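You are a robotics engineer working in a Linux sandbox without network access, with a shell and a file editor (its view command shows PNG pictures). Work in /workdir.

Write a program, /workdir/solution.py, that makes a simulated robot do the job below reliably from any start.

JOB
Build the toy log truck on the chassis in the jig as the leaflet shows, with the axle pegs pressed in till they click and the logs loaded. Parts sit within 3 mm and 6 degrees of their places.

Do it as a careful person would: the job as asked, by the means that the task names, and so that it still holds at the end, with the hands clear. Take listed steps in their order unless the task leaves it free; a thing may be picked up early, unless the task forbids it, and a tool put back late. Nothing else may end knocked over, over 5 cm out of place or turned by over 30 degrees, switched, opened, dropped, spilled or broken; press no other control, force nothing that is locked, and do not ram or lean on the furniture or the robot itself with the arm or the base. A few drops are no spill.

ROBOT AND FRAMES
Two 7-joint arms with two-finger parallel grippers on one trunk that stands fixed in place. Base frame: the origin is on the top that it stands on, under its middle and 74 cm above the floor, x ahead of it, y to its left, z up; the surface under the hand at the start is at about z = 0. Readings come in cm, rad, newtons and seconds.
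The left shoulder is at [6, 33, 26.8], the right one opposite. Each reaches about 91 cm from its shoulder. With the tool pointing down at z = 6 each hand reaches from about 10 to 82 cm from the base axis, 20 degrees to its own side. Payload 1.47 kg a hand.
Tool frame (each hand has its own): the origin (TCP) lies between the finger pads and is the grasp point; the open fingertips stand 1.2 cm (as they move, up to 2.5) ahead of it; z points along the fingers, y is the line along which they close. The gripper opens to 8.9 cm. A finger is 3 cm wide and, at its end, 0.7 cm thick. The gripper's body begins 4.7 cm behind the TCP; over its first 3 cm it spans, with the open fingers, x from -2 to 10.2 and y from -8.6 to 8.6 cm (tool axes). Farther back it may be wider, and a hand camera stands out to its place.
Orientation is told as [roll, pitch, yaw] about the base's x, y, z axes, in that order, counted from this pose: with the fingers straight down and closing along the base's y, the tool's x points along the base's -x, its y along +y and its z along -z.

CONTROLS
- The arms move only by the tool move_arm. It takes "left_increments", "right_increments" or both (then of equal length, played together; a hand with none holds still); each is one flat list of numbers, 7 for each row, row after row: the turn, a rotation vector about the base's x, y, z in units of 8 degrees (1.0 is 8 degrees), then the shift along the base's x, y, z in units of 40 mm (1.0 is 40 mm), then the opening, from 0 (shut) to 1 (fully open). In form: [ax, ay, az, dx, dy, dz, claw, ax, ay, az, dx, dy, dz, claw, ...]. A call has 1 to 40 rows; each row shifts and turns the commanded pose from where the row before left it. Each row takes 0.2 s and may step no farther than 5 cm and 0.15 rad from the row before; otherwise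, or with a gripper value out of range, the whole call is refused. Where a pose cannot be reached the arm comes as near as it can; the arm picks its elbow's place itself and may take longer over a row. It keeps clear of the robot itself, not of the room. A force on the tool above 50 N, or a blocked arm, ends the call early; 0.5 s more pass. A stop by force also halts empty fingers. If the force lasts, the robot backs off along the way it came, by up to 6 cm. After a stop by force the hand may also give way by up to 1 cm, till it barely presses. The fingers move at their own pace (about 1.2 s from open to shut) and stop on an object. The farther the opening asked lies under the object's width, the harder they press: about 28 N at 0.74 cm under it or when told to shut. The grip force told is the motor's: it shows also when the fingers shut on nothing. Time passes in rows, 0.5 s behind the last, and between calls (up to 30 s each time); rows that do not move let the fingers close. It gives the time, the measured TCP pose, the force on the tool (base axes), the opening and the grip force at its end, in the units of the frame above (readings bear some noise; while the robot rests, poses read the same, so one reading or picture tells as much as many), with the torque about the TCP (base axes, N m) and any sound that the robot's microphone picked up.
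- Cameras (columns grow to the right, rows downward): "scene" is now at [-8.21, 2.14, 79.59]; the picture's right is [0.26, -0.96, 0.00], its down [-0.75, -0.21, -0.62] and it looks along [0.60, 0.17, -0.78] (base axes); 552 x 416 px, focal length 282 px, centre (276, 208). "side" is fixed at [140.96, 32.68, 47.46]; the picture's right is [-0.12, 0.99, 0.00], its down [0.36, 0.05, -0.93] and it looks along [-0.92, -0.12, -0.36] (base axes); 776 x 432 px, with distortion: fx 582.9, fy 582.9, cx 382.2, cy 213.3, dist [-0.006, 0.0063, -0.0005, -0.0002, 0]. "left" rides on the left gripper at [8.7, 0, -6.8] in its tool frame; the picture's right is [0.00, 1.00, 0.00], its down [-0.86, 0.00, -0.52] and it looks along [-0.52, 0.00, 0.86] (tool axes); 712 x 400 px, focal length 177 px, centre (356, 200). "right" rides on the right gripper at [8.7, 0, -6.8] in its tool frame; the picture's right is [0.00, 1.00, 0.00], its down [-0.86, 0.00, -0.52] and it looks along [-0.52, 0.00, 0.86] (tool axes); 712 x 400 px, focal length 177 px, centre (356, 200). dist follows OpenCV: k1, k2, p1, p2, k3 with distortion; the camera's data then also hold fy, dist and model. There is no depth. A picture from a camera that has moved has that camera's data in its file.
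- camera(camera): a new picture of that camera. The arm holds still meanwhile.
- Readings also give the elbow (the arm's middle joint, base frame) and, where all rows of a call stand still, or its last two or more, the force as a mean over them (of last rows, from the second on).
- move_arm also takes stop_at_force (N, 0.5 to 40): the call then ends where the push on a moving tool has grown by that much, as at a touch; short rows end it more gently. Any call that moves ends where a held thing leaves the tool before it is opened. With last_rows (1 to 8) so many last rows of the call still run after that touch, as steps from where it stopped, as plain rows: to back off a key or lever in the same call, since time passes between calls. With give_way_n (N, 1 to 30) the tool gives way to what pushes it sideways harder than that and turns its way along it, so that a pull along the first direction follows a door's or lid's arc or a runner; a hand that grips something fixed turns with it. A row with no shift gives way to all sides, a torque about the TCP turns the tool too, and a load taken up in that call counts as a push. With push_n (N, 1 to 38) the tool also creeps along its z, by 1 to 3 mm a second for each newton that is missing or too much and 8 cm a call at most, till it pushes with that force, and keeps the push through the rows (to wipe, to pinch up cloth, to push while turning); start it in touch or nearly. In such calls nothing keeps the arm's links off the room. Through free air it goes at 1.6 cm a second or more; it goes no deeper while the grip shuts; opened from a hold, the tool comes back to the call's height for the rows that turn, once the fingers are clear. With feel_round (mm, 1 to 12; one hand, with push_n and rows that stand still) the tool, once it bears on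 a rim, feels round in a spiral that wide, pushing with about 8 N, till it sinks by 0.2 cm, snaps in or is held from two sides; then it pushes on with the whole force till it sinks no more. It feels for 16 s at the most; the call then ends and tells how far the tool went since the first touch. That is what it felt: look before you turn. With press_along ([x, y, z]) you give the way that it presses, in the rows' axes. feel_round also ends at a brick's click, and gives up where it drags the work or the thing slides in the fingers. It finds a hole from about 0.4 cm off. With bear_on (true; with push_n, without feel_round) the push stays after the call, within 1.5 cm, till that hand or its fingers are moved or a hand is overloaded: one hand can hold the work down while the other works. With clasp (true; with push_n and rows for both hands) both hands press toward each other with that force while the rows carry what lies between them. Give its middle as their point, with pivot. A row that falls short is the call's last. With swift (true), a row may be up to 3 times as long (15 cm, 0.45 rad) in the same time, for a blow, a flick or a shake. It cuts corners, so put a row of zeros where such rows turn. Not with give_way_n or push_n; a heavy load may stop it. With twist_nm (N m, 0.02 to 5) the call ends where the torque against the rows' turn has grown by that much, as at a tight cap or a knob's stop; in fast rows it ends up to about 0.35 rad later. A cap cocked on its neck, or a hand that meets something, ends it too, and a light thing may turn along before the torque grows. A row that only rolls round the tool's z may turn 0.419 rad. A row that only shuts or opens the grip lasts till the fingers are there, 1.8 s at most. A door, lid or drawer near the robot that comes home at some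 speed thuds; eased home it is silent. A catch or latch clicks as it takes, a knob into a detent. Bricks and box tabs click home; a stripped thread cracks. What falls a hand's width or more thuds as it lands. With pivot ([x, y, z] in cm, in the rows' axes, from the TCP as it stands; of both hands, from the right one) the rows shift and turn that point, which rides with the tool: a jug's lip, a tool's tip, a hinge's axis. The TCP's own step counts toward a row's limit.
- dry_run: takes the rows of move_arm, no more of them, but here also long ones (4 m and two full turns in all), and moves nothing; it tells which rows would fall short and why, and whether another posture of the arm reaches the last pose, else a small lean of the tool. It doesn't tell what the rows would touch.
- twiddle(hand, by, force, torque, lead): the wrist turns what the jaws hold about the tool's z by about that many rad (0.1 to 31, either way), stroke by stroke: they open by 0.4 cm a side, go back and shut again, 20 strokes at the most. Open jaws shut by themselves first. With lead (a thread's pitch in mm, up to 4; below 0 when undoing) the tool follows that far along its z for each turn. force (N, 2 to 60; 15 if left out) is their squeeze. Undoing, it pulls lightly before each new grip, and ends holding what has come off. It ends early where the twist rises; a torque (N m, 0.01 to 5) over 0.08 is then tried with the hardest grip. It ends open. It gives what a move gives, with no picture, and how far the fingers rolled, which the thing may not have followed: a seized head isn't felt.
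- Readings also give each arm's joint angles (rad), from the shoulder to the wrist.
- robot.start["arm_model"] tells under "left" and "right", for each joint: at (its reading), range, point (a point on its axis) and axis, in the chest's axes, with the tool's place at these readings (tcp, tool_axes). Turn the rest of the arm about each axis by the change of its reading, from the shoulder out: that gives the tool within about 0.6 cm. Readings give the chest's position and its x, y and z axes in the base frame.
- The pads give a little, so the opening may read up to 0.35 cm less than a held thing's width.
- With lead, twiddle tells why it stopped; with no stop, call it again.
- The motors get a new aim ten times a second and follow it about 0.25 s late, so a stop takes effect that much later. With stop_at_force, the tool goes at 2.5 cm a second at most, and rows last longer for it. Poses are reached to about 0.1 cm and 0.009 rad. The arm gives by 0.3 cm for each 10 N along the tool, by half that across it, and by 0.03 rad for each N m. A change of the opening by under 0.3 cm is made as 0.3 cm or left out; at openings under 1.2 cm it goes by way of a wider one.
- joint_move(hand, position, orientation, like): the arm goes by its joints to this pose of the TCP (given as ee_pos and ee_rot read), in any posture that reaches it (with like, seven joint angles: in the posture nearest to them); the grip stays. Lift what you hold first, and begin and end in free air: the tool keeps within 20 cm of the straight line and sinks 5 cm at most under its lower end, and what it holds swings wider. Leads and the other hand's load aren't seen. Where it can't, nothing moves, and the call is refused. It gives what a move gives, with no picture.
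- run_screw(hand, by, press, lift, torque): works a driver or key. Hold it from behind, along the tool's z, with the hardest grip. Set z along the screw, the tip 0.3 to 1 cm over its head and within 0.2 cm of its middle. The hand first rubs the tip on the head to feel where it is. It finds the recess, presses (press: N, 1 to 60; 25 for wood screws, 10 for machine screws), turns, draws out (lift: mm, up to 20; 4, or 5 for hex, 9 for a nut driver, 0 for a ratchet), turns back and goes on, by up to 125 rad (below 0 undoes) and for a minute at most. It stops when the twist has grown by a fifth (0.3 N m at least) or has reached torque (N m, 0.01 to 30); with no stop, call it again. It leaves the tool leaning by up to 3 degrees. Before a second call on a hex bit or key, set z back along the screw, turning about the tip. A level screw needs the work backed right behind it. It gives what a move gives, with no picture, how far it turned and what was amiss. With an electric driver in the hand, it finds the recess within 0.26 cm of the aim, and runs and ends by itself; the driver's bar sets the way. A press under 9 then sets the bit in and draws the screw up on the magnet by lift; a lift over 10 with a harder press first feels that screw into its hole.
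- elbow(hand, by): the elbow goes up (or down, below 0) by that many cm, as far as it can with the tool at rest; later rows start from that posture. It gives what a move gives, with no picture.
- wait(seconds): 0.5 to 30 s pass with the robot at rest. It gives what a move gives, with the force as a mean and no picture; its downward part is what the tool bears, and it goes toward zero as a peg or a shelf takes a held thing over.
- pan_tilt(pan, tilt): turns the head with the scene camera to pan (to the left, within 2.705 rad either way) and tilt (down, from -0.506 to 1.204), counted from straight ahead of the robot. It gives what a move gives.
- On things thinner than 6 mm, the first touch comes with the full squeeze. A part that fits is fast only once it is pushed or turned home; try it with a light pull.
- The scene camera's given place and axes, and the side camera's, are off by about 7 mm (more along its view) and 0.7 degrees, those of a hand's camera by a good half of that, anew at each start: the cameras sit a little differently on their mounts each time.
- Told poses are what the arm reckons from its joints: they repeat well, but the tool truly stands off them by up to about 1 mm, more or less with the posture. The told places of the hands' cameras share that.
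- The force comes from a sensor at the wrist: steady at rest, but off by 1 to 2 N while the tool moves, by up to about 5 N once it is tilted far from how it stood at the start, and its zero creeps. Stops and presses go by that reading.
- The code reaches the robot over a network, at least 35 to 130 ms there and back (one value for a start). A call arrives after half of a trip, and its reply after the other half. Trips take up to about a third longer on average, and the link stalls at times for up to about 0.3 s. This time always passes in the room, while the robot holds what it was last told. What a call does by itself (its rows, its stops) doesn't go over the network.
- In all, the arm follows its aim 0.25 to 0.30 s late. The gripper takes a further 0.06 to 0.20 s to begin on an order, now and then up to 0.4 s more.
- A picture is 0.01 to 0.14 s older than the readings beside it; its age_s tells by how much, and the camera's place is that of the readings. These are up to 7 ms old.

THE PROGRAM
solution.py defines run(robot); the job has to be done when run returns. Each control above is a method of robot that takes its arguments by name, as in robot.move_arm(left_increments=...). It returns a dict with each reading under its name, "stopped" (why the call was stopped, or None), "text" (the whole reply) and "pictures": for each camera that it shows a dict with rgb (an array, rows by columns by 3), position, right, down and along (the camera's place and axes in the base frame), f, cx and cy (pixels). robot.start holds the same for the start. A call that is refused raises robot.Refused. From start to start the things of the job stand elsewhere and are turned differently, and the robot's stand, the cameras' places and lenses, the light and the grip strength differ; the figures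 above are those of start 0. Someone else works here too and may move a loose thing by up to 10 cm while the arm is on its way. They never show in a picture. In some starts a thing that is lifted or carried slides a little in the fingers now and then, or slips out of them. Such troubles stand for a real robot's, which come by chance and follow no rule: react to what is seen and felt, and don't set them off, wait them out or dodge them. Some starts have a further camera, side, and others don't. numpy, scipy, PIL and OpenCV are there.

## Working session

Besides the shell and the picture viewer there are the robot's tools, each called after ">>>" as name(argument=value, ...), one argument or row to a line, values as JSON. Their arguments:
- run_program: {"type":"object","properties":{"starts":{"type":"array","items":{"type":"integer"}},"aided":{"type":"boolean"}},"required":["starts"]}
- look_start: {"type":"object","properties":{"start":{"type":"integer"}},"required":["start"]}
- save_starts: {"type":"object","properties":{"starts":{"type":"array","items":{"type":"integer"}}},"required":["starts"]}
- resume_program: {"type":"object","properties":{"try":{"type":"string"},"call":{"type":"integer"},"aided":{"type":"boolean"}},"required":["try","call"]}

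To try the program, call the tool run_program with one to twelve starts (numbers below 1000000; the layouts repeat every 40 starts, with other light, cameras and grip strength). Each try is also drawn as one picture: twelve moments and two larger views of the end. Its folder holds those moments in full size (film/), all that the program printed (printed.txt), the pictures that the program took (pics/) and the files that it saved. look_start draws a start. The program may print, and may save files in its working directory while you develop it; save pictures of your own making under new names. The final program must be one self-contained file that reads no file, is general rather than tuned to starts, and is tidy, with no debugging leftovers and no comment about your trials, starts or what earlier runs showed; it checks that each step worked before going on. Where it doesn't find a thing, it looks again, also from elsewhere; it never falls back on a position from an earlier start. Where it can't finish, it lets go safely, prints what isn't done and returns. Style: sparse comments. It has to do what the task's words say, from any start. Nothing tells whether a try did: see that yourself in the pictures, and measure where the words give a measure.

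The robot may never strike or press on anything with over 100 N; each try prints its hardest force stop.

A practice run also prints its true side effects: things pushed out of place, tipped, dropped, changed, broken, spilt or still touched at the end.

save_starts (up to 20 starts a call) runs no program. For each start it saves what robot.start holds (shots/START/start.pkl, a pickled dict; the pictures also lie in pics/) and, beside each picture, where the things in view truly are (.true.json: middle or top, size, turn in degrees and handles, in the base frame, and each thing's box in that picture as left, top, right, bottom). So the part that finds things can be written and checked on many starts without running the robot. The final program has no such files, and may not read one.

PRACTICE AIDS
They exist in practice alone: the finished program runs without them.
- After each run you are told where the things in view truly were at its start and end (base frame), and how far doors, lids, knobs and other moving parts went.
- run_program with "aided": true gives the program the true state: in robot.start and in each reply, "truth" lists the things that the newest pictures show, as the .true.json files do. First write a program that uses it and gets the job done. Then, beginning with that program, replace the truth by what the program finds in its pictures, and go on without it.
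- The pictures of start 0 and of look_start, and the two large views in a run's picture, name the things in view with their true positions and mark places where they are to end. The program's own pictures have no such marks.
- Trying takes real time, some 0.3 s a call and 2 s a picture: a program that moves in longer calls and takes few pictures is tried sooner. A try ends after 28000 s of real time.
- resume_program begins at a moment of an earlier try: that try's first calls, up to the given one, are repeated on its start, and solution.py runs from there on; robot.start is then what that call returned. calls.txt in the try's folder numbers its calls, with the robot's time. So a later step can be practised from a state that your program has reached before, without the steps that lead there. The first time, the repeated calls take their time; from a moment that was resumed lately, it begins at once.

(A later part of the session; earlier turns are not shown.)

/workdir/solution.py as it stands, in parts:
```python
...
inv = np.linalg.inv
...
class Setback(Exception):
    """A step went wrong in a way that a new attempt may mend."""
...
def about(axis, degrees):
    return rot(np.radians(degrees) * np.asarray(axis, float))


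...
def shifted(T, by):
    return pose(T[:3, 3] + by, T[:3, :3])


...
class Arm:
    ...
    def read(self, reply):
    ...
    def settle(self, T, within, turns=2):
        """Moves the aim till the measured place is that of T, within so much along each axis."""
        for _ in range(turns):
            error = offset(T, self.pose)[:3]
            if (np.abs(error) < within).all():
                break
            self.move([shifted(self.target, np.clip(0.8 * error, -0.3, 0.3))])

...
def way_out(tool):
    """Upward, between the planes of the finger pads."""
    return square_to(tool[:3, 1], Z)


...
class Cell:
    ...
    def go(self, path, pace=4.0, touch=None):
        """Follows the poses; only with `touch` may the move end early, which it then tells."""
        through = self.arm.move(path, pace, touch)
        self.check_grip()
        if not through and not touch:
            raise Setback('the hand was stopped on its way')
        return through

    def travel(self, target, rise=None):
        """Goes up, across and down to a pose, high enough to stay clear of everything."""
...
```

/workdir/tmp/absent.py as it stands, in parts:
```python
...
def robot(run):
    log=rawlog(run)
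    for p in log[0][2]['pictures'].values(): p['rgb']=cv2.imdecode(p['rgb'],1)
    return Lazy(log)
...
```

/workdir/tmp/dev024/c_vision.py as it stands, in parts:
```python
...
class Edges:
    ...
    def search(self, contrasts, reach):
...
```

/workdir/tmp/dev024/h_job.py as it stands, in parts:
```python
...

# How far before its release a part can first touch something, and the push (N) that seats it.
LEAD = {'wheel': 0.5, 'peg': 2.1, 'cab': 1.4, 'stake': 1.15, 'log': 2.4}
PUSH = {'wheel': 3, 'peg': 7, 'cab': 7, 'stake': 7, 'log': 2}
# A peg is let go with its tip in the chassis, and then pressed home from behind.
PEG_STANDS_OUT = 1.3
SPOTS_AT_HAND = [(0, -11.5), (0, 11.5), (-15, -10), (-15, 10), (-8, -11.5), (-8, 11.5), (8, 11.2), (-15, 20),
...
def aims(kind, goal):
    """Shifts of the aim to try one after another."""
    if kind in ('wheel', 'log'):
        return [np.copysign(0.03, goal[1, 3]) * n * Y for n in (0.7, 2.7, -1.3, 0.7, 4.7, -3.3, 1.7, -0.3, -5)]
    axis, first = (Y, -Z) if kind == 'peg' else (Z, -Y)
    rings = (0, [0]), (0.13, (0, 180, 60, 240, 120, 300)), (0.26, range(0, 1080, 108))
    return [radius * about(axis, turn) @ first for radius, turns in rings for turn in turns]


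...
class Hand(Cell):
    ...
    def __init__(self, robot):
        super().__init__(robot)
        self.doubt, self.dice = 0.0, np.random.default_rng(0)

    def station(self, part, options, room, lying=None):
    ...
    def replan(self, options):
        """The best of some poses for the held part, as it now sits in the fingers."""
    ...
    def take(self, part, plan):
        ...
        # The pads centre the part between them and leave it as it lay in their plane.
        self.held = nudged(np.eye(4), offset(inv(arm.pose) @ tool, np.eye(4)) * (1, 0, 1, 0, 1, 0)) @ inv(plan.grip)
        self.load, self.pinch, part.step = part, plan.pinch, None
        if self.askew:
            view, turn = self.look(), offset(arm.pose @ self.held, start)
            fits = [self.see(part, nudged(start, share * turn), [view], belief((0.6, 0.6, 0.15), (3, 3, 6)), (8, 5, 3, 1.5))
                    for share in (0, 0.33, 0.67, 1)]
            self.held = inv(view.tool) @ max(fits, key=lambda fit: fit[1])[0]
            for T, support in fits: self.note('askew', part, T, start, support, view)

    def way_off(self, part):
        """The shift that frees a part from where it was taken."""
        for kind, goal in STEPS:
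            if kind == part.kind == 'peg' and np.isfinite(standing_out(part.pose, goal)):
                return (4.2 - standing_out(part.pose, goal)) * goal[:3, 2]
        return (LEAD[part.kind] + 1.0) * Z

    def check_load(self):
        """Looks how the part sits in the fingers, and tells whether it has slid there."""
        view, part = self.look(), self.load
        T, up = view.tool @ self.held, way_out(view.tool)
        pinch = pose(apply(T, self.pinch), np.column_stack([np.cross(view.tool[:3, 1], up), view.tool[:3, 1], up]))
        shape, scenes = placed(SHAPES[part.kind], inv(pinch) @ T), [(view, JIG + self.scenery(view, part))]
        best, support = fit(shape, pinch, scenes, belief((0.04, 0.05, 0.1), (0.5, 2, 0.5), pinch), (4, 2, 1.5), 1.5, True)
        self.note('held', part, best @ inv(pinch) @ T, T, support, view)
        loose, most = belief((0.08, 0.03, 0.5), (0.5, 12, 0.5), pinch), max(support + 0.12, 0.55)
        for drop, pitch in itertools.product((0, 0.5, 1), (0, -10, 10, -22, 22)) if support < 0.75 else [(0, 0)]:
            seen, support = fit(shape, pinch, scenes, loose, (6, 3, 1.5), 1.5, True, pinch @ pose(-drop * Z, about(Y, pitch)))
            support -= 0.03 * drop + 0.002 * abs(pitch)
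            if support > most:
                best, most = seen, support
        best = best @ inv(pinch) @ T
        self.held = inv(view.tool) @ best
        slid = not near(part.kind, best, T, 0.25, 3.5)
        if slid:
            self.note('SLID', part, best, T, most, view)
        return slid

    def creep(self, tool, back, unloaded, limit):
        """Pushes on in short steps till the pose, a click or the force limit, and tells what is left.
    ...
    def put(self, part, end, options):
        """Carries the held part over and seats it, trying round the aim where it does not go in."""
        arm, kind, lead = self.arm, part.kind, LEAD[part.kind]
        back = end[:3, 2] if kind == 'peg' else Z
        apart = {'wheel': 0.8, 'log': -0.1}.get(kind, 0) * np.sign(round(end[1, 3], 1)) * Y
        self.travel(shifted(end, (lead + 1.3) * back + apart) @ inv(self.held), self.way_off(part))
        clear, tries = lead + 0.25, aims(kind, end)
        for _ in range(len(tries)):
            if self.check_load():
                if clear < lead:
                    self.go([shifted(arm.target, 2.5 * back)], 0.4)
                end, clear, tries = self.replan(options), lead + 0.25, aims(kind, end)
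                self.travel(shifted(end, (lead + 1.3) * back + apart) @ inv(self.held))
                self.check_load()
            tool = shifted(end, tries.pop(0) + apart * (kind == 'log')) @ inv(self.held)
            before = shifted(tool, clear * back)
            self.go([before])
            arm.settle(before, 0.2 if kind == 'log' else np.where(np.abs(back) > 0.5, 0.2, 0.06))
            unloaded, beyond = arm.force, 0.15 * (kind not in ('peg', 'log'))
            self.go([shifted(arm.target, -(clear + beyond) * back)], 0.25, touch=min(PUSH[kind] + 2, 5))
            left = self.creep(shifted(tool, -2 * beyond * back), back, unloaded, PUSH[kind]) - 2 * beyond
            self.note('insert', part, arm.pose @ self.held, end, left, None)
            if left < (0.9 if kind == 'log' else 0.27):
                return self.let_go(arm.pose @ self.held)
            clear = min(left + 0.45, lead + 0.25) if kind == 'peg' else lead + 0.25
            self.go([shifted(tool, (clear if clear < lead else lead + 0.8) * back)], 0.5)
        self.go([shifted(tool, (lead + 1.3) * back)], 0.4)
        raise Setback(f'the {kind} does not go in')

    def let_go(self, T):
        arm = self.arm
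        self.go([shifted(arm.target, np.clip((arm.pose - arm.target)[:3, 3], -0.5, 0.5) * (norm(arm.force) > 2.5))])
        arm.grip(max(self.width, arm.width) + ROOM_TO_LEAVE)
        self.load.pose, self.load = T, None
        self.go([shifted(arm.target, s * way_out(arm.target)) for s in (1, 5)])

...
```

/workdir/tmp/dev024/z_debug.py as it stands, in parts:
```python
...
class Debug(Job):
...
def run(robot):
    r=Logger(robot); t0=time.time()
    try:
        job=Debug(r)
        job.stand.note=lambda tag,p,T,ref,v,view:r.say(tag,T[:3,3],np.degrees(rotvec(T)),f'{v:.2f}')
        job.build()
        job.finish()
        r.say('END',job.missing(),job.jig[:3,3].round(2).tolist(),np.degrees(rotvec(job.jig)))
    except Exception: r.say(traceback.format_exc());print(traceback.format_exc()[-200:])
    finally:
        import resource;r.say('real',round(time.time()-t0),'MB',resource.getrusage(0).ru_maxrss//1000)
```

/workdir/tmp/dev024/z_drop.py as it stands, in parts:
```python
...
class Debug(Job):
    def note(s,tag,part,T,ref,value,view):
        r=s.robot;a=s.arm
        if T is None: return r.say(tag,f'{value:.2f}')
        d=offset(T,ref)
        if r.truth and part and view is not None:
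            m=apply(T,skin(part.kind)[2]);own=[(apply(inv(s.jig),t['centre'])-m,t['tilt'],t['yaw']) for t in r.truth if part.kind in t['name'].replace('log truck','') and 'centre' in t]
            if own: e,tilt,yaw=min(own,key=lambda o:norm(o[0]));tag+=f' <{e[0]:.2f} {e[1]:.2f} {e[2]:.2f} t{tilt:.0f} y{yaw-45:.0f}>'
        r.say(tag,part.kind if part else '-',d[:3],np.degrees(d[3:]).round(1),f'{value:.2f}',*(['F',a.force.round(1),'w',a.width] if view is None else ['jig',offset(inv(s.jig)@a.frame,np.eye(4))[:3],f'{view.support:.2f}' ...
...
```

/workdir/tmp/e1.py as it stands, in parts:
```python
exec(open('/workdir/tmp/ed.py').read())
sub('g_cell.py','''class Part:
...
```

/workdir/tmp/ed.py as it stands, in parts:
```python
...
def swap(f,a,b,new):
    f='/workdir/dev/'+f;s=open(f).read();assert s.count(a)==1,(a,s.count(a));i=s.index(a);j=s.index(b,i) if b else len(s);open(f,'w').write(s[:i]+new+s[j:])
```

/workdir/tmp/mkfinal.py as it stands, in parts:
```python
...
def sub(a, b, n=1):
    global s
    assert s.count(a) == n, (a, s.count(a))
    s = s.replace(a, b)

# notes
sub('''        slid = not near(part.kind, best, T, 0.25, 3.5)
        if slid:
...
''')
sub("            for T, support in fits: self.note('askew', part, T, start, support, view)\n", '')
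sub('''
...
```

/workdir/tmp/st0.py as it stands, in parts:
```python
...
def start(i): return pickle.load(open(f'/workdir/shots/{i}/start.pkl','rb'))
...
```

```bash
cd /workdir && sed -n '/TAKE peg/,/pressed peg/p' runs/024_start213/notes.txt | grep -e creep -e insert -e pressed | cut -c1-120 | sed -n 1,42p; python3 - <<'EOF'
import glob,re,numpy as np
v=[]
for f in sorted(glob.glob('runs/02[34]*/notes.txt')):
    on=0
    for l in open(f):
        if 'insert peg' in l: on=1;cur=[]
        elif 'pressed' in l: on=0;v.append(cur)
        elif on and 'creep -' in l:
            m=re.search(r'creep - \[(.*?)\] \[.*?\] (\S+)',l);cur.append((abs(float(m[1].split()[1])),float(m[2])))
mid=[max([p for d,p in c if 1.2<d<2 ] or [0]) for c in v]
print(np.percentile(mid,[0,10,50,90,100]),np.percentile([max(p for d,p in c) for c in v],[0,10,50,90,100]))
EOF
```

```text
[121 185s] creep peg [-0.05 -0.62  0.06] [-0.2 -0.5 -0.1] -0.78 F [0.3 1.1 0.1] w 1.43
[122 186s] creep peg [-0.02 -0.57  0.02] [ 0.  -0.  -0.2] 2.26 F [-1.2 -1.9  0.5] w 1.43
[123 186s] creep peg [-0.05 -0.43  0.02] [-0.1 -0.  -0.2] 2.97 F [-0.2 -2.6 -0.3] w 1.43
[124 187s] creep peg [-0.02 -0.28 -0.04] [-0.1 -0.  -0.2] 2.83 F [-1.2 -2.5  0.4] w 1.43
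[125 188s] creep peg [-0.03 -0.15 -0.02] [-0.2 -0.  -0.2] 3.75 F [-0.9 -3.4 -0.5] w 1.43
[126 189s] creep peg [-0.05 -0.11 -0.02] [-0.1 -0.2 -0.4] 5.37 F [-1.1 -5.  -0.9] w 1.43
[127 189s] creep peg [-0.05 -0.02  0.01] [-0.2 -0.2 -0.4] 7.00 F [-1.4 -6.6 -0.8] w 1.43
[127 189s] insert peg [-0.03 -0.03  0.  ] [-0.2 -0.2 -0.4] 0.02 F [-1.4 -6.6 -0.8] w 1.43
[133 198s] creep - [-0.   -0.06  0.01] [ 0.1  0.3 -0.1] -0.35 F [-0.2  0.4 -0. ] w 0.0
[134 199s] creep - [-0.    0.05  0.06] [ 0.1  0.3 -0.1] 2.62 F [ 0.4 -2.6 -0.3] w 0.0
[134 199s] creep - [-0.   -1.95  0.06] [ 0.1  0.3 -0.1] 2.62 F [ 0.4 -2.6 -0.3] w 0.0
[135 199s] creep - [-0.02 -1.93  0.09] [-0.2  0.3 -0.2] 6.08 F [ 0.1 -6.1 -0.3] w 0.0
[136 200s] creep - [-0.04 -1.84  0.13] [-0.6  0.2 -0.2] 9.41 F [ 0.5 -9.4 -0.1] w 0.0
[137 201s] creep - [-0.01 -1.77  0.15] [-0.7  0.1 -0.3] 11.38 F [  0.3 -11.4  -0.2] w 0.0
[138 202s] creep - [-0.04 -1.72  0.15] [-0.8  0.1 -0.3] 13.01 F [  0.6 -13.   -0.1] w 0.0
[139 202s] creep - [-0.01 -1.38 -0.05] [-0.5  0.1 -0.2] 8.98 F [ 0.1 -9.   2.2] w 0.0
[140 203s] creep - [ 0.01 -1.02 -0.01] [-0.4  0.2 -0.2] 8.13 F [ 0.2 -8.1  1.4] w 0.0
[141 204s] creep - [ 0.01 -0.82 -0.  ] [-0.3  0.2 -0.2] 7.92 F [-0.6 -7.9  1.9] w 0.0
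[142 205s] creep - [ 0.06 -0.62 -0.  ] [-0.3  0.2 -0.2] 7.99 F [-0.6 -8.   1.8] w 0.0
[143 205s] pressed peg [0.02 0.17 0.04] [-0.4  0.2 -0.3] 1.00 F [-0.5 -9.1  1.8] w 0.0
[158 224s] creep peg [ 0.01 -0.52 -0.01] [0.6 0.6 0.3] -2.76 F [-1.   2.7  0.2] w 1.43
[159 225s] creep peg [-0.01 -0.47  0.01] [ 0.3  0.2 -0.2] 0.92 F [-0.8 -1.  -0.5] w 1.43
[160 226s] creep peg [ 0.02 -0.26  0.02] [ 0.2  0.1 -0.3] 2.40 F [ 0.5 -2.5 -0.8] w 1.43
[161 226s] creep peg [ 0.01 -0.08  0.05] [ 0.2  0.1 -0.3] 2.55 F [ 0.5 -2.6 -0.7] w 1.43
[162 227s] creep peg [ 0.   -0.06  0.05] [ 0.   0.  -0.4] 4.17 F [ 0.1 -4.2  0. ] w 1.43
[163 228s] creep peg [ 0.   -0.01  0.06] [-0.1  0.  -0.3] 5.66 F [ 1.1 -5.7 -0.9] w 1.43
[163 228s] insert peg [ 0.01 -0.02  0.06] [-0.1  0.  -0.3] 0.01 F [ 1.1 -5.7 -0.9] w 1.43
[169 237s] creep - [ 0.01 -0.14  0.  ] [-0.2 -0.4 -0.5] 0.00 F [ 0.2  0.2 -0.1] w 0.0
[170 238s] creep - [-0.01  0.03  0.04] [-0.3 -0.4 -0.6] 1.70 F [ 0.4 -1.5  0.1] w 0.0
[170 238s] creep - [-0.01 -1.97  0.04] [-0.3 -0.4 -0.6] 1.70 F [ 0.4 -1.5  0.1] w 0.0
[171 239s] creep - [-0.07 -1.98  0.06] [-0.5 -0.4 -0.6] 4.81 F [ 0.3 -4.6 -0.1] w 0.0
[172 240s] creep - [-0.09 -1.9   0.12] [-0.7 -0.4 -0.7] 8.20 F [ 0.1 -8.  -0.2] w 0.0
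[173 240s] creep - [-0.08 -1.8   0.1 ] [-0.9 -0.5 -0.7] 10.25 F [ -0. -10.   0.] w 0.0
[174 241s] creep - [-0.03 -1.77  0.06] [-1.  -0.5 -0.9] 11.81 F [ -0.3 -11.6   0.1] w 0.0
[175 242s] creep - [ 0.03 -1.38 -0.01] [-0.8 -0.5 -0.7] 8.34 F [-0.5 -8.1  0.2] w 0.0
[176 242s] creep - [ 0.03 -1.14  0.02] [-0.7 -0.5 -0.7] 8.41 F [-0.1 -8.2  0.3] w 0.0
[177 243s] creep - [-0.   -0.93 -0.03] [-0.7 -0.5 -0.7] 8.41 F [-0.  -8.2  1.3] w 0.0
[178 244s] creep - [-0.01 -0.69  0.01] [-0.7 -0.5 -0.7] 8.41 F [-0.1 -8.2  0.4] w 0.0
[179 245s] creep - [-0.02 -0.4   0.03] [-0.7 -0.5 -0.7] 8.70 F [ 0.1 -8.5  0.4] w 0.0
[180 246s] pressed peg [-0.    0.22  0.03] [-0.8 -0.5 -0.9] 1.00 F [ -0.9 -10.5   1.3] w 0.0
[196 266s] creep peg [0.06 0.57 0.01] [-0.6 -0.1 -0.4] -2.76 F [ 0.6 -2.5 -0.7] w 1.5
[197 267s] creep peg [ 0.04  0.5  -0.  ] [-0.4 -0.  -0.3] 1.27 F [0.9 1.5 0.4] w 1.5
[11.46  12.125 13.295 15.1   16.2  ] [11.46  12.125 13.295 15.1   16.2  ]
```

```bash
cd /workdir && python3 - <<'EOF'
exec(open('tmp/ed.py').read())
sub('h_job.py','''# How far before its release a part can first touch something, and the push (N) that seats it.
LEAD = {'wheel': 0.5, 'peg': 2.1, 'cab': 1.4, 'stake': 1.15, 'log': 2.4}
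PUSH = {'wheel': 3, 'peg': 7, 'cab': 7, 'stake': 7, 'log': 2}
# A peg is let go with its tip in the chassis, and then pressed home from behind.
''','''# How far before its release a part can first touch something, the push (N) that seats it, and how far short it may end.
LEAD = {'wheel': 0.5, 'peg': 2.1, 'cab': 1.4, 'stake': 1.15, 'log': 2.4}
PUSH = {'wheel': 3, 'peg': 7, 'cab': 7, 'stake': 7, 'log': 2}
SHORT = {'wheel': 0.27, 'peg': 0.9, 'cab': 0.27, 'stake': 0.27, 'log': 0.9}
# A peg is let go once it is through the wheel, which then guides it as it is pressed home from behind.
''')
sub('h_job.py','''    axis, first = (Y, -Z) if kind == 'peg' else (Z, -Y)
    rings = (0, [0]), (0.13, (0, 180, 60, 240, 120, 300)), (0.26, range(0, 1080, 108))
    return [radius * about(axis, turn) @ first for radius, turns in rings for turn in turns]
''','''    # A peg that comes a little high only lifts the wheel, while one that comes low jams in it.
    axis, first, centre = (Y, Z, 0.12 * Z) if kind == 'peg' else (Z, -Y, 0)
    rings = (0, [0]), (0.13, (0, 180, 60, 240, 120, 300)), (0.26, range(0, 1080, 108))
    return [centre + radius * about(axis, turn) @ first for radius, turns in rings for turn in turns]
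''')
sub('h_job.py','''        self.doubt, self.dice = 0.0, np.random.default_rng(0)
''','''        self.gripped, self.doubt, self.dice = None, 0.0, np.random.default_rng(0)
''')
sub('h_job.py','''            for T, support in fits: self.note('askew', part, T, start, support, view)
''','''            for T, support in fits: self.note('askew', part, T, start, support, view)
        self.gripped = self.held
''')
sub('h_job.py','T, up = view.tool @ self.held, way_out(view.tool)','T, up = view.tool @ self.gripped, way_out(view.tool)')
sub('h_job.py','''            self.note('SLID', part, best, T, most, view)
''','''            self.note('SLID', part, best, T, most, view)
            self.gripped = self.held
''')
swap('h_job.py','''        self.travel(shifted(end, (lead + 1.3) * back + apart) @ inv(self.held), self.way_off(part))
''','''    def let_go(''','''        self.travel(shifted(end, (lead + 1.3) * back + apart) @ inv(self.held), self.way_off(part))
        clear, tries = lead + 0.25, aims(kind, end)
        for _ in range(len(tries)):
            if self.check_load():
                end, tries = self.replan(options), aims(kind, end)
                self.travel(shifted(end, (lead + 1.3) * back + apart) @ inv(self.held))
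                self.check_load()
            tool = shifted(end, tries.pop(0) + apart * (kind == 'log')) @ inv(self.held)
            before = shifted(tool, clear * back)
            self.go([before])
            arm.settle(before, 0.2 if kind == 'log' else np.where(np.abs(back) > 0.5, 0.2, 0.06))
            unloaded, beyond = arm.force, 0.15 * (kind not in ('peg', 'log'))
            self.go([shifted(arm.target, -(clear + beyond) * back)], 0.25, touch=min(PUSH[kind] + 2, 5))
            left = self.creep(shifted(tool, -2 * beyond * back), back, unloaded, PUSH[kind]) - 2 * beyond
            self.note('insert', part, arm.pose @ self.held, end, left, None)
            if left < SHORT[kind]:
                return self.let_go(arm.pose @ self.held)
            self.go([shifted(tool, (lead + 1.3) * back)], 0.5)
        raise Setback(f'the {kind} does not go in')

''')
s=open('tmp/mkfinal.py').read()
a=s.index("sub('''        slid = not near");b=s.index('sub("            for T, support in fits')
s=s[:a]+s[b:]
open('tmp/mkfinal.py','w').write(s)
EOF
./mk.sh; python3 tmp/mkfinal.py; awk 'length>120' fin/solution.py; grep -n "self.held = \|self.held, self" dev/[gh]_*.py; cat dev/z_exp.py | sed -n 1,12p; grep -n 'def run' -A30 dev/z_drop.py | head -50
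```

```text
dev/g_cell.py:50:        self.load, self.held, self.pinch, self.width, self.askew = None, None, None, 0.0, 0.0
dev/h_job.py:148:        self.held = nudged(np.eye(4), offset(inv(arm.pose) @ tool, np.eye(4)) * (1, 0, 1, 0, 1, 0)) @ inv(plan.grip)
dev/h_job.py:154:            self.held = inv(view.tool) @ max(fits, key=lambda fit: fit[1])[0]
dev/h_job.py:180:        self.held = inv(view.tool) @ best


import pickle, time, traceback, os
np.set_printoptions(precision=2, suppress=True, linewidth=200)
class Logger:
    def __init__(s, robot):
        s.robot=robot; s.start=robot.start; s.Refused=robot.Refused; s.n=-1;s.f=open('log.pkl','wb');s.add(('start',{},s.pack(robot.start))); s.truth=robot.start.get('truth'); s.t=0
        s.out=open('notes.txt','w')
    def pack(s,r):
        r=dict(r)
        if r.get('pictures'): r['pictures']={k:{**v,'rgb':cv2.imencode('.png',np.array(v['rgb']))[1]} for k,v in r['pictures'].items()}
        return r
65:def run(robot):
66-    r=Logger(robot); t0=time.time()
67-    try:
68-        job=Drops(r)
69-        job.build()
70-        job.finish()
71-        r.say('END',job.missing(),job.jig[:3,3].round(2).tolist(),np.degrees(rotvec(job.jig)))
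72-    except Exception: r.say(traceback.format_exc());print(traceback.format_exc()[-200:])
73-    finally:
74-        import resource;r.say('real',round(time.time()-t0),'MB',resource.getrusage(0).ru_maxrss//1000)
```

```bash
cd /workdir && python3 - <<'EOF'
s=open('dev/z_debug.py').read()
s=s.replace('def run(robot):','''_aims=aims; ERR=[]
def aims(kind,goal):
    a=_aims(kind,goal)
    if kind!='peg' or not ERR: return a
    e=ERR.pop(0);SAY[0]('AIMERR',e);return [x+(e[0],0,e[1]) for x in a]
SAY=[]
class Pegs(Debug):
    def missing(s): return [m for m in super().missing() if m<8]
def run(robot):
    k=int(abs(robot.start['left_ee_pos'][0])*100)%3
    ERR.extend([[(0,.2),(.15,.1),(0,.25),(-.15,.1)],[(.12,.22),(0,-.25),(-.1,.17),(0,-.2)],[(0,.15),(-.2,0),(0,.18),(.2,0)]][k])''').replace('job=Debug(r)','job=Pegs(r);SAY.append(r.say)')
open('dev/z_pegs.py','w').write(s)
EOF
./mk.sh z_pegs
```

```text
(no output)
```

>>> run_program(
  starts=[229,187,192,220,209,203],
  aided=true,
)

```text
start 229: the program ran to its end; ended at 382 s after 280 calls; force stops 0; side effects: none; picture: runs/030_start229/film.png
truly, at the start (base frame, cm): log truck cab middle [62.6, -2.4, 4.3], turned 8.0 degrees; walnut truck wheel middle [66.8, 15.9, 3.9], turned 45.0 degrees; walnut truck wheel middle [41.3, 41.3, 3.9], turned 45.0 degrees; walnut truck wheel middle [61.1, 10.2, 3.9], turned 45.0 degrees; walnut truck wheel middle [35.7, 35.7, 3.9], turned 45.0 degrees; red stake middle [72.1, 10.6, 4.3], turned 135.0 degrees; red stake middle [68.2, 6.7, 4.3], turned 135.0 degrees; red stake middle [76.0, 6.7, 4.3], turned 135.0 degrees; red stake middle [72.1, 2.8, 4.3], turned 135.0 degrees; oak toy log middle [31.2, 41.7, 2.5], turned 135.0 degrees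; oak toy log middle [27.3, 45.6, 2.5], turned 135.0 degrees; oak toy log middle [39.3, 54.0, 2.5], turned 135.0 degrees; headed axle peg middle [74.9, 24.1, 3.2], turned -136.0 degrees; headed axle peg middle [49.6, 49.4, 3.2], turned -135.0 degrees; headed axle peg middle [71.3, 20.6, 3.2], turned -136.0 degrees; headed axle peg middle [46.1, 45.9, 3.2], turned -135.0 degrees
truly, at the end (base frame, cm): log truck cab middle [62.5, -2.3, 4.3], turned 8.0 degrees; walnut truck wheel middle [61.9, 30.1, 3.9], turned -135.0 degrees; walnut truck wheel middle [55.5, 36.6, 3.9], turned -135.0 degrees; walnut truck wheel middle [52.8, 21.1, 3.9], turned 35.0 degrees; walnut truck wheel middle [46.5, 27.6, 3.9], turned 45.0 degrees; red stake middle [72.1, 10.7, 4.3], turned 135.0 degrees; red stake middle [68.2, 6.8, 4.3], turned 135.0 degrees; red stake middle [75.9, 6.8, 4.3], turned 135.0 degrees; red stake middle [72.1, 2.9, 4.3], turned 135.0 degrees; oak toy log middle [31.1, 41.7, 2.5], turned 135.0 degrees; oak toy log middle [27.2, 45.6, 2.5], turned 135.0 degrees; oak toy log middle [39.2, 54.1, 2.5], turned 135.0 degrees; headed axle peg middle [61.7, 30.4, 3.9], turned -135.0 degrees; headed axle peg middle [55.8, 36.3, 3.9], turned -133.0 degrees; headed axle peg middle [52.5, 21.4, 3.9], turned -136.0 degrees; headed axle peg middle [46.7, 27.3, 3.9], turned -137.0 degrees
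The truck is built.

start 187: the program ran to its end; ended at 432 s after 318 calls; force stops 0; side effects: none; picture: runs/030_start187/film.png
truly, at the start (base frame, cm): log truck cab middle [64.2, -27.0, 4.0], turned 102.0 degrees; walnut truck wheel middle [59.7, -5.4, 3.9], turned 45.0 degrees; walnut truck wheel middle [34.3, 20.1, 3.9], turned 45.0 degrees; walnut truck wheel middle [54.0, -11.0, 3.9], turned 45.0 degrees; walnut truck wheel middle [28.6, 14.4, 3.9], turned 45.0 degrees; red stake middle [65.1, -10.6, 4.3], turned 135.0 degrees; red stake middle [61.2, -14.5, 4.3], turned 135.0 degrees; red stake middle [68.9, -14.5, 4.3], turned 135.0 degrees; red stake middle [65.0, -18.4, 4.3], turned 135.0 degrees; oak toy log middle [24.1, 20.5, 2.5], turned 135.0 degrees; oak toy log middle [20.2, 24.3, 2.5], turned 135.0 degrees; oak toy log middle [32.2, 32.8, 2.5], turned 135.0 degrees; headed axle peg middle [67.8, 2.9, 3.2], turned -136.0 degrees; headed axle peg middle [42.5, 28.2, 3.2], turned -135.0 degrees; headed axle peg middle [64.2, -0.6, 3.2], turned -136.0 degrees; headed axle peg middle [39.0, 24.6, 3.2], turned -135.0 degrees
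truly, at the end (base frame, cm): log truck cab middle [64.3, -27.0, 3.9], turned 103.0 degrees; walnut truck wheel middle [54.7, 9.0, 3.9], turned -135.0 degrees; walnut truck wheel middle [48.2, 15.4, 3.9], turned -135.0 degrees; walnut truck wheel middle [45.7, -0.1, 3.9], turned 45.0 degrees; walnut truck wheel middle [39.2, 6.4, 3.9], turned 46.0 degrees; red stake middle [64.9, -10.4, 4.3], turned 135.0 degrees; red stake middle [61.0, -14.3, 4.3], turned 135.0 degrees; red stake middle [68.8, -14.3, 4.3], turned 135.0 degrees; red stake middle [64.9, -18.2, 4.3], turned 135.0 degrees; oak toy log middle [23.8, 20.5, 2.5], turned 135.0 degrees; oak toy log middle [19.9, 24.4, 2.5], turned 135.0 degrees; oak toy log middle [31.9, 32.9, 2.5], turned 135.0 degrees; headed axle peg middle [54.4, 9.3, 3.9], turned -135.0 degrees; headed axle peg middle [48.6, 15.2, 3.9], turned -135.0 degrees; headed axle peg middle [45.3, 0.2, 3.9], turned -135.0 degrees; headed axle peg middle [39.5, 6.1, 3.9], turned -137.0 degrees
Setback: the peg did not click
The truck is built.

start 192: the program ran to its end; ended at 412 s after 317 calls; force stops 0; side effects: none; picture: runs/030_start192/film.png
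truly, at the start (base frame, cm): log truck cab middle [71.0, 24.8, 4.3], turned 88.0 degrees; walnut truck wheel middle [66.8, 8.8, 3.9], turned 45.0 degrees; walnut truck wheel middle [41.3, 34.2, 3.9], turned 45.0 degrees; walnut truck wheel middle [61.1, 3.1, 3.9], turned 45.0 degrees; walnut truck wheel middle [35.7, 28.6, 3.9], turned 45.0 degrees; red stake middle [72.1, 3.5, 4.3], turned 135.0 degrees; red stake middle [68.2, -0.4, 4.3], turned 135.0 degrees; red stake middle [76.0, -0.4, 4.3], turned 135.0 degrees; red stake middle [72.1, -4.3, 4.3], turned 135.0 degrees; oak toy log middle [31.2, 34.6, 2.5], turned 135.0 degrees; oak toy log middle [27.3, 38.5, 2.5], turned 135.0 degrees; oak toy log middle [39.3, 47.0, 2.5], turned 135.0 degrees; headed axle peg middle [74.9, 17.0, 3.2], turned -136.0 degrees; headed axle peg middle [49.6, 42.3, 3.2], turned -135.0 degrees; headed axle peg middle [71.3, 13.5, 3.2], turned -136.0 degrees; headed axle peg middle [46.1, 38.8, 3.2], turned -135.0 degrees
truly, at the end (base frame, cm): log truck cab middle [51.0, 2.2, 4.3], turned -45.0 degrees; walnut truck wheel middle [61.9, 23.0, 3.9], turned -135.0 degrees; walnut truck wheel middle [55.5, 29.5, 3.9], turned -135.0 degrees; walnut truck wheel middle [52.9, 14.0, 3.9], turned 41.0 degrees; walnut truck wheel middle [46.4, 20.5, 3.9], turned 44.0 degrees; red stake middle [72.1, 3.6, 4.3], turned 135.0 degrees; red stake middle [68.2, -0.3, 4.3], turned 135.0 degrees; red stake middle [76.0, -0.3, 4.3], turned 135.0 degrees; red stake middle [72.1, -4.2, 4.3], turned 135.0 degrees; oak toy log middle [31.1, 34.7, 2.5], turned 135.0 degrees; oak toy log middle [27.2, 38.6, 2.5], turned 135.0 degrees; oak toy log middle [39.3, 47.0, 2.5], turned 135.0 degrees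; headed axle peg middle [61.7, 23.3, 3.9], turned -135.0 degrees; headed axle peg middle [55.9, 29.2, 3.9], turned -135.0 degrees; headed axle peg middle [52.5, 14.3, 3.9], turned -136.0 degrees; headed axle peg middle [46.7, 20.2, 3.9], turned -136.0 degrees
The truck is built.

start 220: the program ran to its end; ended at 356 s after 263 calls; force stops 0; side effects: none; picture: runs/030_start220/film.png
truly, at the start (base frame, cm): log truck cab middle [82.9, 18.4, 3.5], turned -147.0 degrees; walnut truck wheel middle [59.7, 15.9, 3.9], turned 45.0 degrees; walnut truck wheel middle [34.3, 41.3, 3.9], turned 45.0 degrees; walnut truck wheel middle [54.1, 10.2, 3.9], turned 45.0 degrees; walnut truck wheel middle [28.6, 35.7, 3.9], turned 45.0 degrees; red stake middle [65.1, 10.6, 4.3], turned 135.0 degrees; red stake middle [61.2, 6.7, 4.3], turned 135.0 degrees; red stake middle [68.9, 6.7, 4.3], turned 135.0 degrees; red stake middle [65.1, 2.8, 4.3], turned 135.0 degrees; oak toy log middle [24.1, 41.7, 2.5], turned 135.0 degrees; oak toy log middle [20.2, 45.6, 2.5], turned 135.0 degrees; oak toy log middle [32.2, 54.0, 2.5], turned 135.0 degrees; headed axle peg middle [67.8, 24.1, 3.2], turned -136.0 degrees; headed axle peg middle [42.5, 49.4, 3.2], turned -135.0 degrees; headed axle peg middle [64.2, 20.6, 3.2], turned -136.0 degrees; headed axle peg middle [39.0, 45.9, 3.2], turned -135.0 degrees
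truly, at the end (base frame, cm): log truck cab middle [82.9, 18.4, 3.5], turned -146.0 degrees; walnut truck wheel middle [54.9, 30.0, 3.9], turned -135.0 degrees; walnut truck wheel middle [48.5, 36.5, 3.9], turned -140.0 degrees; walnut truck wheel middle [45.8, 21.1, 3.9], turned 41.0 degrees; walnut truck wheel middle [39.4, 27.5, 3.9], turned 44.0 degrees; red stake middle [65.1, 10.6, 4.3], turned 135.0 degrees; red stake middle [61.2, 6.7, 4.3], turned 135.0 degrees; red stake middle [68.9, 6.7, 4.3], turned 135.0 degrees; red stake middle [65.1, 2.8, 4.3], turned 135.0 degrees; oak toy log middle [24.1, 41.7, 2.5], turned 135.0 degrees; oak toy log middle [20.2, 45.6, 2.5], turned 135.0 degrees; oak toy log middle [32.2, 54.0, 2.5], turned 135.0 degrees; headed axle peg middle [54.6, 30.3, 3.9], turned -136.0 degrees; headed axle peg middle [48.8, 36.2, 3.9], turned -135.0 degrees; headed axle peg middle [45.5, 21.3, 3.9], turned -136.0 degrees; headed axle peg middle [39.6, 27.3, 3.9], turned -137.0 degrees
The truck is built.

start 209: the program ran to its end; ended at 469 s after 356 calls; force stops 0; side effects: none; picture: runs/030_start209/film.png
truly, at the start (base frame, cm): log truck cab middle [85.5, 6.0, 4.3], turned 73.0 degrees; walnut truck wheel middle [66.8, 8.8, 3.9], turned 45.0 degrees; walnut truck wheel middle [41.3, 34.2, 3.9], turned 45.0 degrees; walnut truck wheel middle [61.1, 3.1, 3.9], turned 45.0 degrees; walnut truck wheel middle [35.7, 28.6, 3.9], turned 45.0 degrees; red stake middle [72.1, 3.5, 4.3], turned 135.0 degrees; red stake middle [68.2, -0.4, 4.3], turned 135.0 degrees; red stake middle [76.0, -0.4, 4.3], turned 135.0 degrees; red stake middle [72.1, -4.3, 4.3], turned 135.0 degrees; oak toy log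 middle [31.2, 34.6, 2.5], turned 135.0 degrees; oak toy log middle [27.3, 38.5, 2.5], turned 135.0 degrees; oak toy log middle [39.3, 47.0, 2.5], turned 135.0 degrees; headed axle peg middle [74.9, 17.0, 3.2], turned -136.0 degrees; headed axle peg middle [49.6, 42.3, 3.2], turned -135.0 degrees; headed axle peg middle [71.3, 13.5, 3.2], turned -136.0 degrees; headed axle peg middle [46.1, 38.8, 3.2], turned -135.0 degrees
truly, at the end (base frame, cm): log truck cab middle [85.5, 6.0, 4.3], turned 73.0 degrees; walnut truck wheel middle [62.0, 23.0, 3.9], turned -135.0 degrees; walnut truck wheel middle [55.6, 29.4, 3.9], turned -141.0 degrees; walnut truck wheel middle [52.9, 14.0, 3.9], turned 42.0 degrees; walnut truck wheel middle [46.4, 20.5, 3.9], turned 45.0 degrees; red stake middle [72.1, 3.5, 4.3], turned 135.0 degrees; red stake middle [68.2, -0.4, 4.3], turned 135.0 degrees; red stake middle [76.0, -0.4, 4.3], turned 135.0 degrees; red stake middle [72.1, -4.3, 4.3], turned 135.0 degrees; oak toy log middle [31.2, 34.6, 2.5], turned 135.0 degrees; oak toy log middle [27.3, 38.5, 2.5], turned 135.0 degrees; oak toy log middle [39.3, 47.0, 2.5], turned 135.0 degrees; headed axle peg middle [61.7, 23.2, 3.9], turned -136.0 degrees; headed axle peg middle [55.9, 29.1, 3.9], turned -133.0 degrees; headed axle peg middle [52.5, 14.3, 3.9], turned -136.0 degrees; headed axle peg middle [46.8, 20.2, 3.9], turned -137.0 degrees
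Setback: the wheel does not sit in its place
The truck is built.

start 203: the program ran to its end; ended at 372 s after 290 calls; force stops 0; side effects: none; picture: runs/030_start203/film.png
truly, at the start (base frame, cm): log truck cab middle [84.2, 15.4, 4.3], turned -51.0 degrees; walnut truck wheel middle [66.8, 15.9, 3.9], turned 45.0 degrees; walnut truck wheel middle [41.3, 41.3, 3.9], turned 45.0 degrees; walnut truck wheel middle [61.1, 10.2, 3.9], turned 45.0 degrees; walnut truck wheel middle [35.7, 35.7, 3.9], turned 45.0 degrees; red stake middle [72.1, 10.6, 4.3], turned 135.0 degrees; red stake middle [68.2, 6.7, 4.3], turned 135.0 degrees; red stake middle [76.0, 6.7, 4.3], turned 135.0 degrees; red stake middle [72.1, 2.8, 4.3], turned 135.0 degrees; oak toy log middle [31.2, 41.7, 2.5], turned 135.0 degrees; oak toy log middle [27.3, 45.6, 2.5], turned 135.0 degrees; oak toy log middle [39.3, 54.0, 2.5], turned 135.0 degrees; headed axle peg middle [74.9, 24.1, 3.2], turned -136.0 degrees; headed axle peg middle [49.6, 49.4, 3.2], turned -135.0 degrees; headed axle peg middle [71.3, 20.6, 3.2], turned -136.0 degrees; headed axle peg middle [46.1, 45.9, 3.2], turned -135.0 degrees
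truly, at the end (base frame, cm): log truck cab middle [84.2, 15.4, 4.3], turned -51.0 degrees; walnut truck wheel middle [62.0, 30.1, 3.9], turned -135.0 degrees; walnut truck wheel middle [55.6, 36.5, 3.9], turned -141.0 degrees; walnut truck wheel middle [52.9, 21.0, 3.9], turned 45.0 degrees; walnut truck wheel middle [46.5, 27.5, 3.9], turned 45.0 degrees; red stake middle [72.1, 10.6, 4.3], turned 135.0 degrees; red stake middle [68.2, 6.7, 4.3], turned 135.0 degrees; red stake middle [76.0, 6.7, 4.3], turned 135.0 degrees; red stake middle [72.1, 2.8, 4.3], turned 135.0 degrees; oak toy log middle [31.2, 41.7, 2.5], turned 135.0 degrees; oak toy log middle [27.3, 45.6, 2.5], turned 135.0 degrees; oak toy log middle [39.3, 54.0, 2.5], turned 135.0 degrees; headed axle peg middle [61.8, 30.3, 3.9], turned -135.0 degrees; headed axle peg middle [55.9, 36.2, 3.9], turned -133.0 degrees; headed axle peg middle [52.6, 21.3, 3.9], turned -135.0 degrees; headed axle peg middle [46.8, 27.2, 3.9], turned -137.0 degrees
The truck is built.
```

```bash
cd /workdir && cp fin/solution.py solution.py; for r in runs/030_*; do echo == $r; grep -e AIMERR -e 'insert peg' -e pressed -e SETBACK -e SLID -e END $r/notes.txt | cut -d' ' -f3- | sed 's/\[[^]]*\] \[[^]]*\]//; s/ w .*//' | tr '\n' ';' | sed 's/AIMERR/\n/g; s/  */ /g'; echo; done
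```

```text
== runs/030_start187

 (0, 0.15);insert peg 0.06 F [-1.2 -8.3 -1.4];pressed peg 1.00 F [-0.7 -7.9 0.4];
 (-0.2, 0);insert peg 0.43 F [ 0.9 -8.3 -0.9];pressed peg 0.00 F [ 1.5 -7.4 -0.1];SETBACK the peg did not click 0.00;pressed peg 1.00 F [ 0.4 -8.1 0.4];
 (0, 0.18);insert peg 0.11 F [1.3 8.2 0.4];pressed peg 1.00 F [-0.8 8.8 -1.1];
 (0.2, 0);SLID <-0.12 0.18 -0.21 t90 y-181> peg 1.03 jig [-0.06 0. -0.03] 0.67;insert peg 1.99 F [-0.7 8.3 0.9];insert peg 0.06 F [0.3 8.5 0.6];pressed peg 1.00 F [ 0.8 8.3 -0.1];END [ 0.07 0.06 44.91];
== runs/030_start192

 (0.12, 0.22);insert peg 0.08 F [-1. -8.3 -1.3];pressed peg 1.00 F [-0.1 -8.7 0.1];
 (0, -0.25);insert peg 1.89 F [-0.4 -9. 0.9];insert peg 0.01 F [ 0.9 -6.7 -0.4];pressed peg 1.00 F [ 0.1 -10.7 4.3];
 (-0.1, 0.17);insert peg 0.05 F [1.3 6. 0.6];pressed peg 1.00 F [1.3 8.4 0.5];
 (0, -0.2);insert peg 1.83 F [0.1 9.4 0.6];insert peg -0.01 F [ 1.7 5.1 -0.5];pressed peg 1.00 F [0.6 7.8 1.2];END [-0.05 0.06 44.98];
== runs/030_start203

 (0, 0.2);insert peg 0.03 F [ -1.8 -10.1 -0.5];pressed peg 1.00 F [-1.5 -8.8 -0. ];
 (0.15, 0.1);insert peg 0.03 F [-3.8 -9.3 -0.6];pressed peg 1.00 F [-0.7 -8.5 -1.2];
 (0, 0.25);insert peg 0.10 F [-0.1 6.7 -0.2];pressed peg 1.00 F [-1.3 9.6 -0.7];
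 (-0.15, 0.1);insert peg 1.87 F [-0.6 8.8 0.5];insert peg 1.90 F [-0.4 8.6 -0.5];SLID <-0.07 0.08 0.01 t92 y-174> peg 1.08 jig [ 0.02 0.05 -0.02] 0.74;insert peg 0.03 F [0.5 6.2 0. ];pressed peg 1.00 F [-0.4 9.8 2.8];END [-0.08 0.06 45.03];
== runs/030_start209
SLID <-0.07 -0.07 0.41 t90 y0> wheel 0.76 jig [0.03 0.01 0.01] 0.86;SETBACK the wheel does not sit in its place 0.00;
 (0.12, 0.22);insert peg 1.82 F [ 1.1 -8.4 0.2];insert peg 1.85 F [-0.9 -8.5 1.1];insert peg 0.05 F [-1.6 -5.7 -0.3];pressed peg 1.00 F [-0.7 -8.5 -0.9];
 (0, -0.25);insert peg -0.00 F [ 1.8 -6.5 -0.3];pressed peg 1.00 F [-0.6 -9.2 -0. ];
 (-0.1, 0.17);insert peg 0.14 F [2.8 8.6 1.2];pressed peg 1.00 F [ 0.6 8.4 -1.3];
 (0, -0.2);insert peg 0.04 F [0.5 7.3 1.3];pressed peg 1.00 F [ 0.1 10.7 3.9];END [-0. 0.03 45. ];
== runs/030_start220

 (0, 0.2);insert peg 0.10 F [-1.1 -8.8 -1.2];pressed peg 1.00 F [-0. -8.2 -0.3];
 (0.15, 0.1);insert peg 0.03 F [-1.1 -8.5 -1.2];pressed peg 1.00 F [-0.2 -8.8 -0.7];
 (0, 0.25);insert peg 0.05 F [-1.3 5.9 0.4];pressed peg 1.00 F [-0.8 8. -0.9];
 (-0.15, 0.1);insert peg -0.03 F [1.2 9. 0.5];pressed peg 1.00 F [2.3 9. 0.5];END [ 0.06 0.12 45.01];
== runs/030_start229

 (0.12, 0.22);insert peg 0.44 F [ 0.1 -7.8 -1.1];pressed peg 1.00 F [-2. -8.8 0.1];
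 (0, -0.25);insert peg 1.86 F [ 0.8 -8. 0.1];insert peg 0.03 F [ 1.4 -5.7 -0.1];pressed peg 1.00 F [ 0.2 -9.3 3. ];
 (-0.1, 0.17);insert peg 0.04 F [ 1.6 3.3 -1.4];pressed peg 1.00 F [ 1.3 8.3 -1.5];
 (0, -0.2);insert peg 1.80 F [-1. 9.3 0.7];insert peg -0.02 F [-0.1 6.1 0.4];pressed peg 1.00 F [0.3 8.1 2. ];END [-0. 0.02 44.92];
```

```bash
cd /workdir && sed -n '/AIMERR (-0.2, 0)/,/AIMERR (0, 0.18)/p' runs/030_start187/notes.txt | grep -v stock | cut -c1-150 | head -40; grep -B3 -A1 'SLID.*wheel' runs/0[123]*/notes.txt | cut -c6-200 | grep -v creep
```

```text
[145 206s] AIMERR (-0.2, 0)
[146 206s] held <0.06 -0.00 -0.03 t90 y-180> peg [-0.01  0.01  0.06] [0.8 0.  0.2] 0.92 jig [ 0.01 -0.04  0.04] 0.85
[148 210s] creep peg [ 0.04 -0.44  0.02] [-0.3  0.1  0.2] 1.20 F [-0.1 -1.1  0.1] w 1.45
[149 211s] creep peg [ 0.03 -0.42  0.06] [-0.7  0.1  0.1] 6.22 F [ 0.6 -6.1 -1.2] w 1.45
[150 212s] creep peg [-0.02 -0.43  0.08] [-0.8 -0.   0. ] 8.48 F [ 0.9 -8.3 -0.9] w 1.45
[150 212s] insert peg [-0.22 -0.45  0.19] [-0.8 -0.   0. ] 0.43 F [ 0.9 -8.3 -0.9] w 1.45
[156 221s] creep - [-0.04 -0.16  0.02] [-0.2 -0.2 -0.5] 2.62 F [ 0.  -2.5 -0.3] w 0.0
[157 222s] creep - [-0.04 -0.02  0.05] [-0.3 -0.3 -0.4] 3.82 F [ 0.1 -3.7 -0.3] w 0.0
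[157 222s] creep - [-0.04 -2.02  0.05] [-0.3 -0.3 -0.4] 3.82 F [ 0.1 -3.7 -0.3] w 0.0
[158 223s] creep - [-0.04 -2.    0.07] [-0.7 -0.3 -0.4] 8.06 F [ 0.2 -8.  -0.2] w 0.0
[159 224s] creep - [-0.   -1.95  0.21] [-0.6 -0.3 -0.2] 12.45 F [  0.5 -12.4  -1.3] w 0.0
[160 224s] creep - [-0.   -1.86  0.15] [-0.8 -0.3 -0.2] 15.06 F [  1.4 -15.   -1.4] w 0.0
[161 225s] creep - [ 0.   -1.76  0.17] [-0.8 -0.3 -0.2] 15.41 F [  1.4 -15.3  -1.5] w 0.0
[162 226s] creep - [ 0.03 -1.63  0.14] [-1.  -0.4 -0.2] 15.77 F [  1.4 -15.7  -1.4] w 0.0
[163 227s] creep - [ 0.03 -1.42  0.2 ] [-1.  -0.4 -0.2] 15.34 F [  1.6 -15.3  -1.7] w 0.0
[164 228s] pressed peg [ 0.18 -0.3  -0.02] [-0.3 -0.4 -0.1] 0.00 F [ 1.5 -7.4 -0.1] w 0.0
[167 232s] SETBACK the peg did not click 0.00
[183 261s] OVERVIEW [0.81 0.79 0.85 0.66 0.8 ]
[198 285s] found <-0.08 0.14 0.04 t90 y-180> peg [ 6.65 -5.87  3.94] [89.4 -0.5 -1. ] 0.91 jig [0.   0.12 0.01] 0.82
[203 297s] creep - [-0.13 -0.06  0.04] [ 0.  -0.   0.1] -0.07 F [-0.1  0.1 -0.4] w 0.0
[204 297s] creep - [-0.06  0.25 -0.01] [ 0.2 -0.   0. ] -0.07 F [-0.1  0.1 -0.3] w 0.0
[204 297s] creep - [-0.06 -1.75 -0.01] [ 0.2 -0.   0. ] -0.07 F [-0.1  0.1 -0.3] w 0.0
[205 298s] creep - [-0.02 -1.52  0.01] [ 0.  -0.   0.1] 0.14 F [-0.2 -0.1 -0.5] w 0.0
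[206 299s] creep - [-0.03 -1.2  -0.02] [ 0.2 -0.   0.1] 0.07 F [-0.1 -0.  -0.3] w 0.0
[207 300s] creep - [-0.01 -1.08  0.02] [-0.1 -0.   0. ] 1.91 F [ 0.  -1.8 -0.3] w 0.0
[208 301s] creep - [-0.04 -1.08  0.14] [-0.4 -0.1 -0. ] 5.51 F [ 0.6 -5.4 -0.5] w 0.0
[209 302s] creep - [-0.02 -0.9   0.15] [-0.6 -0.1 -0.1] 8.06 F [ 0.4 -8.  -0.3] w 0.0
[210 302s] creep - [-0.02 -0.62  0.05] [-0.5 -0.1 -0.1] 7.71 F [ 0.4 -7.6  0.2] w 0.0
[211 303s] TEXT move_arm heard: snap
[211 303s] creep - [ 0.02 -0.5   0.05] [-0.5 -0.1 -0.1] 7.99 F [ 0.2 -7.9  0.5] w 0.0
[212 304s] pressed peg [-0.02  0.32  0.05] [-0.5 -0.1 -0.1] 1.00 F [ 0.4 -8.1  0.4] w 0.0
[216 308s] TAKE peg [ 6.5  19.    3.21] px 0.95 depth 1.15 head -90 lean 0 roll 0 st 0.38 bend 0.46 tw 33 cost 1.4 w 1.46 room 1.6
[219 312s] pick <-0.05 0.01 0.03 t91 y-179> peg [0.07 0.26 0.03] [ 1.9  0.  -2. ] 0.91 jig [-0.04  0.   -0.04] 0.86
[224 321s] AIMERR (0, 0.18)
021_start90290/notes.txt-[54 129s] insert wheel [ 0.04 -0.01  0.38] [-0.  -0.1  0.1] 0.38 F [-0.4  0.9  4.6] w 4.96
021_start90290/notes.txt-[56 130s] held <-0.02 -0.01 -0.05 t86 y99> wheel [-0.    0.05  0.04] [ 4.5 -0.  -0. ] 0.89 jig [ 0.01  0.01 -0.03] 0.41
021_start90290/notes.txt:[56 130s] SLID <-0.02 -0.01 -0.05 t86 y99> wheel [-0.    0.05  0.04] [ 4.5 -0.  -0. ] 1.01 jig [ 0.01  0.01 -0.03] 0.41
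021_start90290/notes.txt-[56 130s] SETBACK the wheel sits badly in the fingers 0.00

023_start201/notes.txt-[114 165s] insert wheel [ 0.06 -0.04  0.42] [ 0.2  0.1 -0. ] 0.42 F [-1.3 -0.8  5.2] w 4.95
023_start201/notes.txt-[116 166s] held wheel [0.   0.01 0.01] [-1.1  0.  -0.3] 0.49 jig [0.05 0.07 0.04] 0.74
023_start201/notes.txt:[116 166s] SLID wheel [ 0.09  0.02 -0.39] [ 8.3 -0.   2.1] 0.61 jig [0.05 0.07 0.04] 0.74
023_start201/notes.txt-[119 170s] held wheel [-0.    0.03  0.  ] [-0.5 -0.  -0.1] 0.81 jig [ 0.02  0.03 -0.02] 0.81

024_start221/notes.txt-[77 128s] TAKE wheel [ -8.  -18.    3.9] px -1.20 depth 0.75 head -90 lean 0 roll -0 st 0.82 bend 0.86 tw 22 cost 2.5 w 4.98 room 1.6
024_start221/notes.txt-[80 133s] pick wheel [-0.07  0.07 -0.01] [ 0.1 -0.  -0.1] 1.00 jig [-0.05  0.07 -0.08] 0.87
024_start221/notes.txt-[85 141s] held wheel [0.01 0.02 0.04] [-0.2  0.  -0.1] 0.64 jig [ 0.05  0.06 -0.04] 0.81
024_start221/notes.txt:[85 141s] SLID wheel [ 0.08  0.05 -0.35] [ 9.7 -0.   2.6] 0.76 jig [ 0.05  0.06 -0.04] 0.81
024_start221/notes.txt-[88 145s] held wheel [-0.    0.02 -0.01] [ 0.2 -0.   0.2] 0.68 jig [ 0.07  0.08 -0.04] 0.89

030_start209/notes.txt-[88 130s] TAKE wheel [ -8.  -18.    3.9] px -1.20 depth 0.75 head -90 lean 0 roll -0 st 0.87 bend 0.93 tw 16 cost 2.5 w 4.98 room 1.6
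030_start209/notes.txt-[91 134s] pick <-0.03 -0.08 0.06 t90 y0> wheel [-0.06  0.08 -0.03] [ 0.1 -0.   0.1] 1.00 jig [-0.01  0.   -0.03] 0.84
030_start209/notes.txt-[96 142s] held <0.01 -0.03 -0.00 t90 y0> wheel [-0.    0.    0.03] [-1.   0.  -0.2] 0.63 jig [0.03 0.01 0.01] 0.86
030_start209/notes.txt:[96 142s] SLID <-0.07 -0.07 0.41 t90 y0> wheel [ 0.08  0.04 -0.38] [ 9.2 -0.   2.5] 0.76 jig [0.03 0.01 0.01] 0.86
030_start209/notes.txt-[99 146s] held <-0.06 0.02 0.42 t99 y-30> wheel [-0.01  0.01 -0.  ] [0.5 0.  0.1] 0.68 jig [ 0.02  0.01 -0.02] 0.87
```

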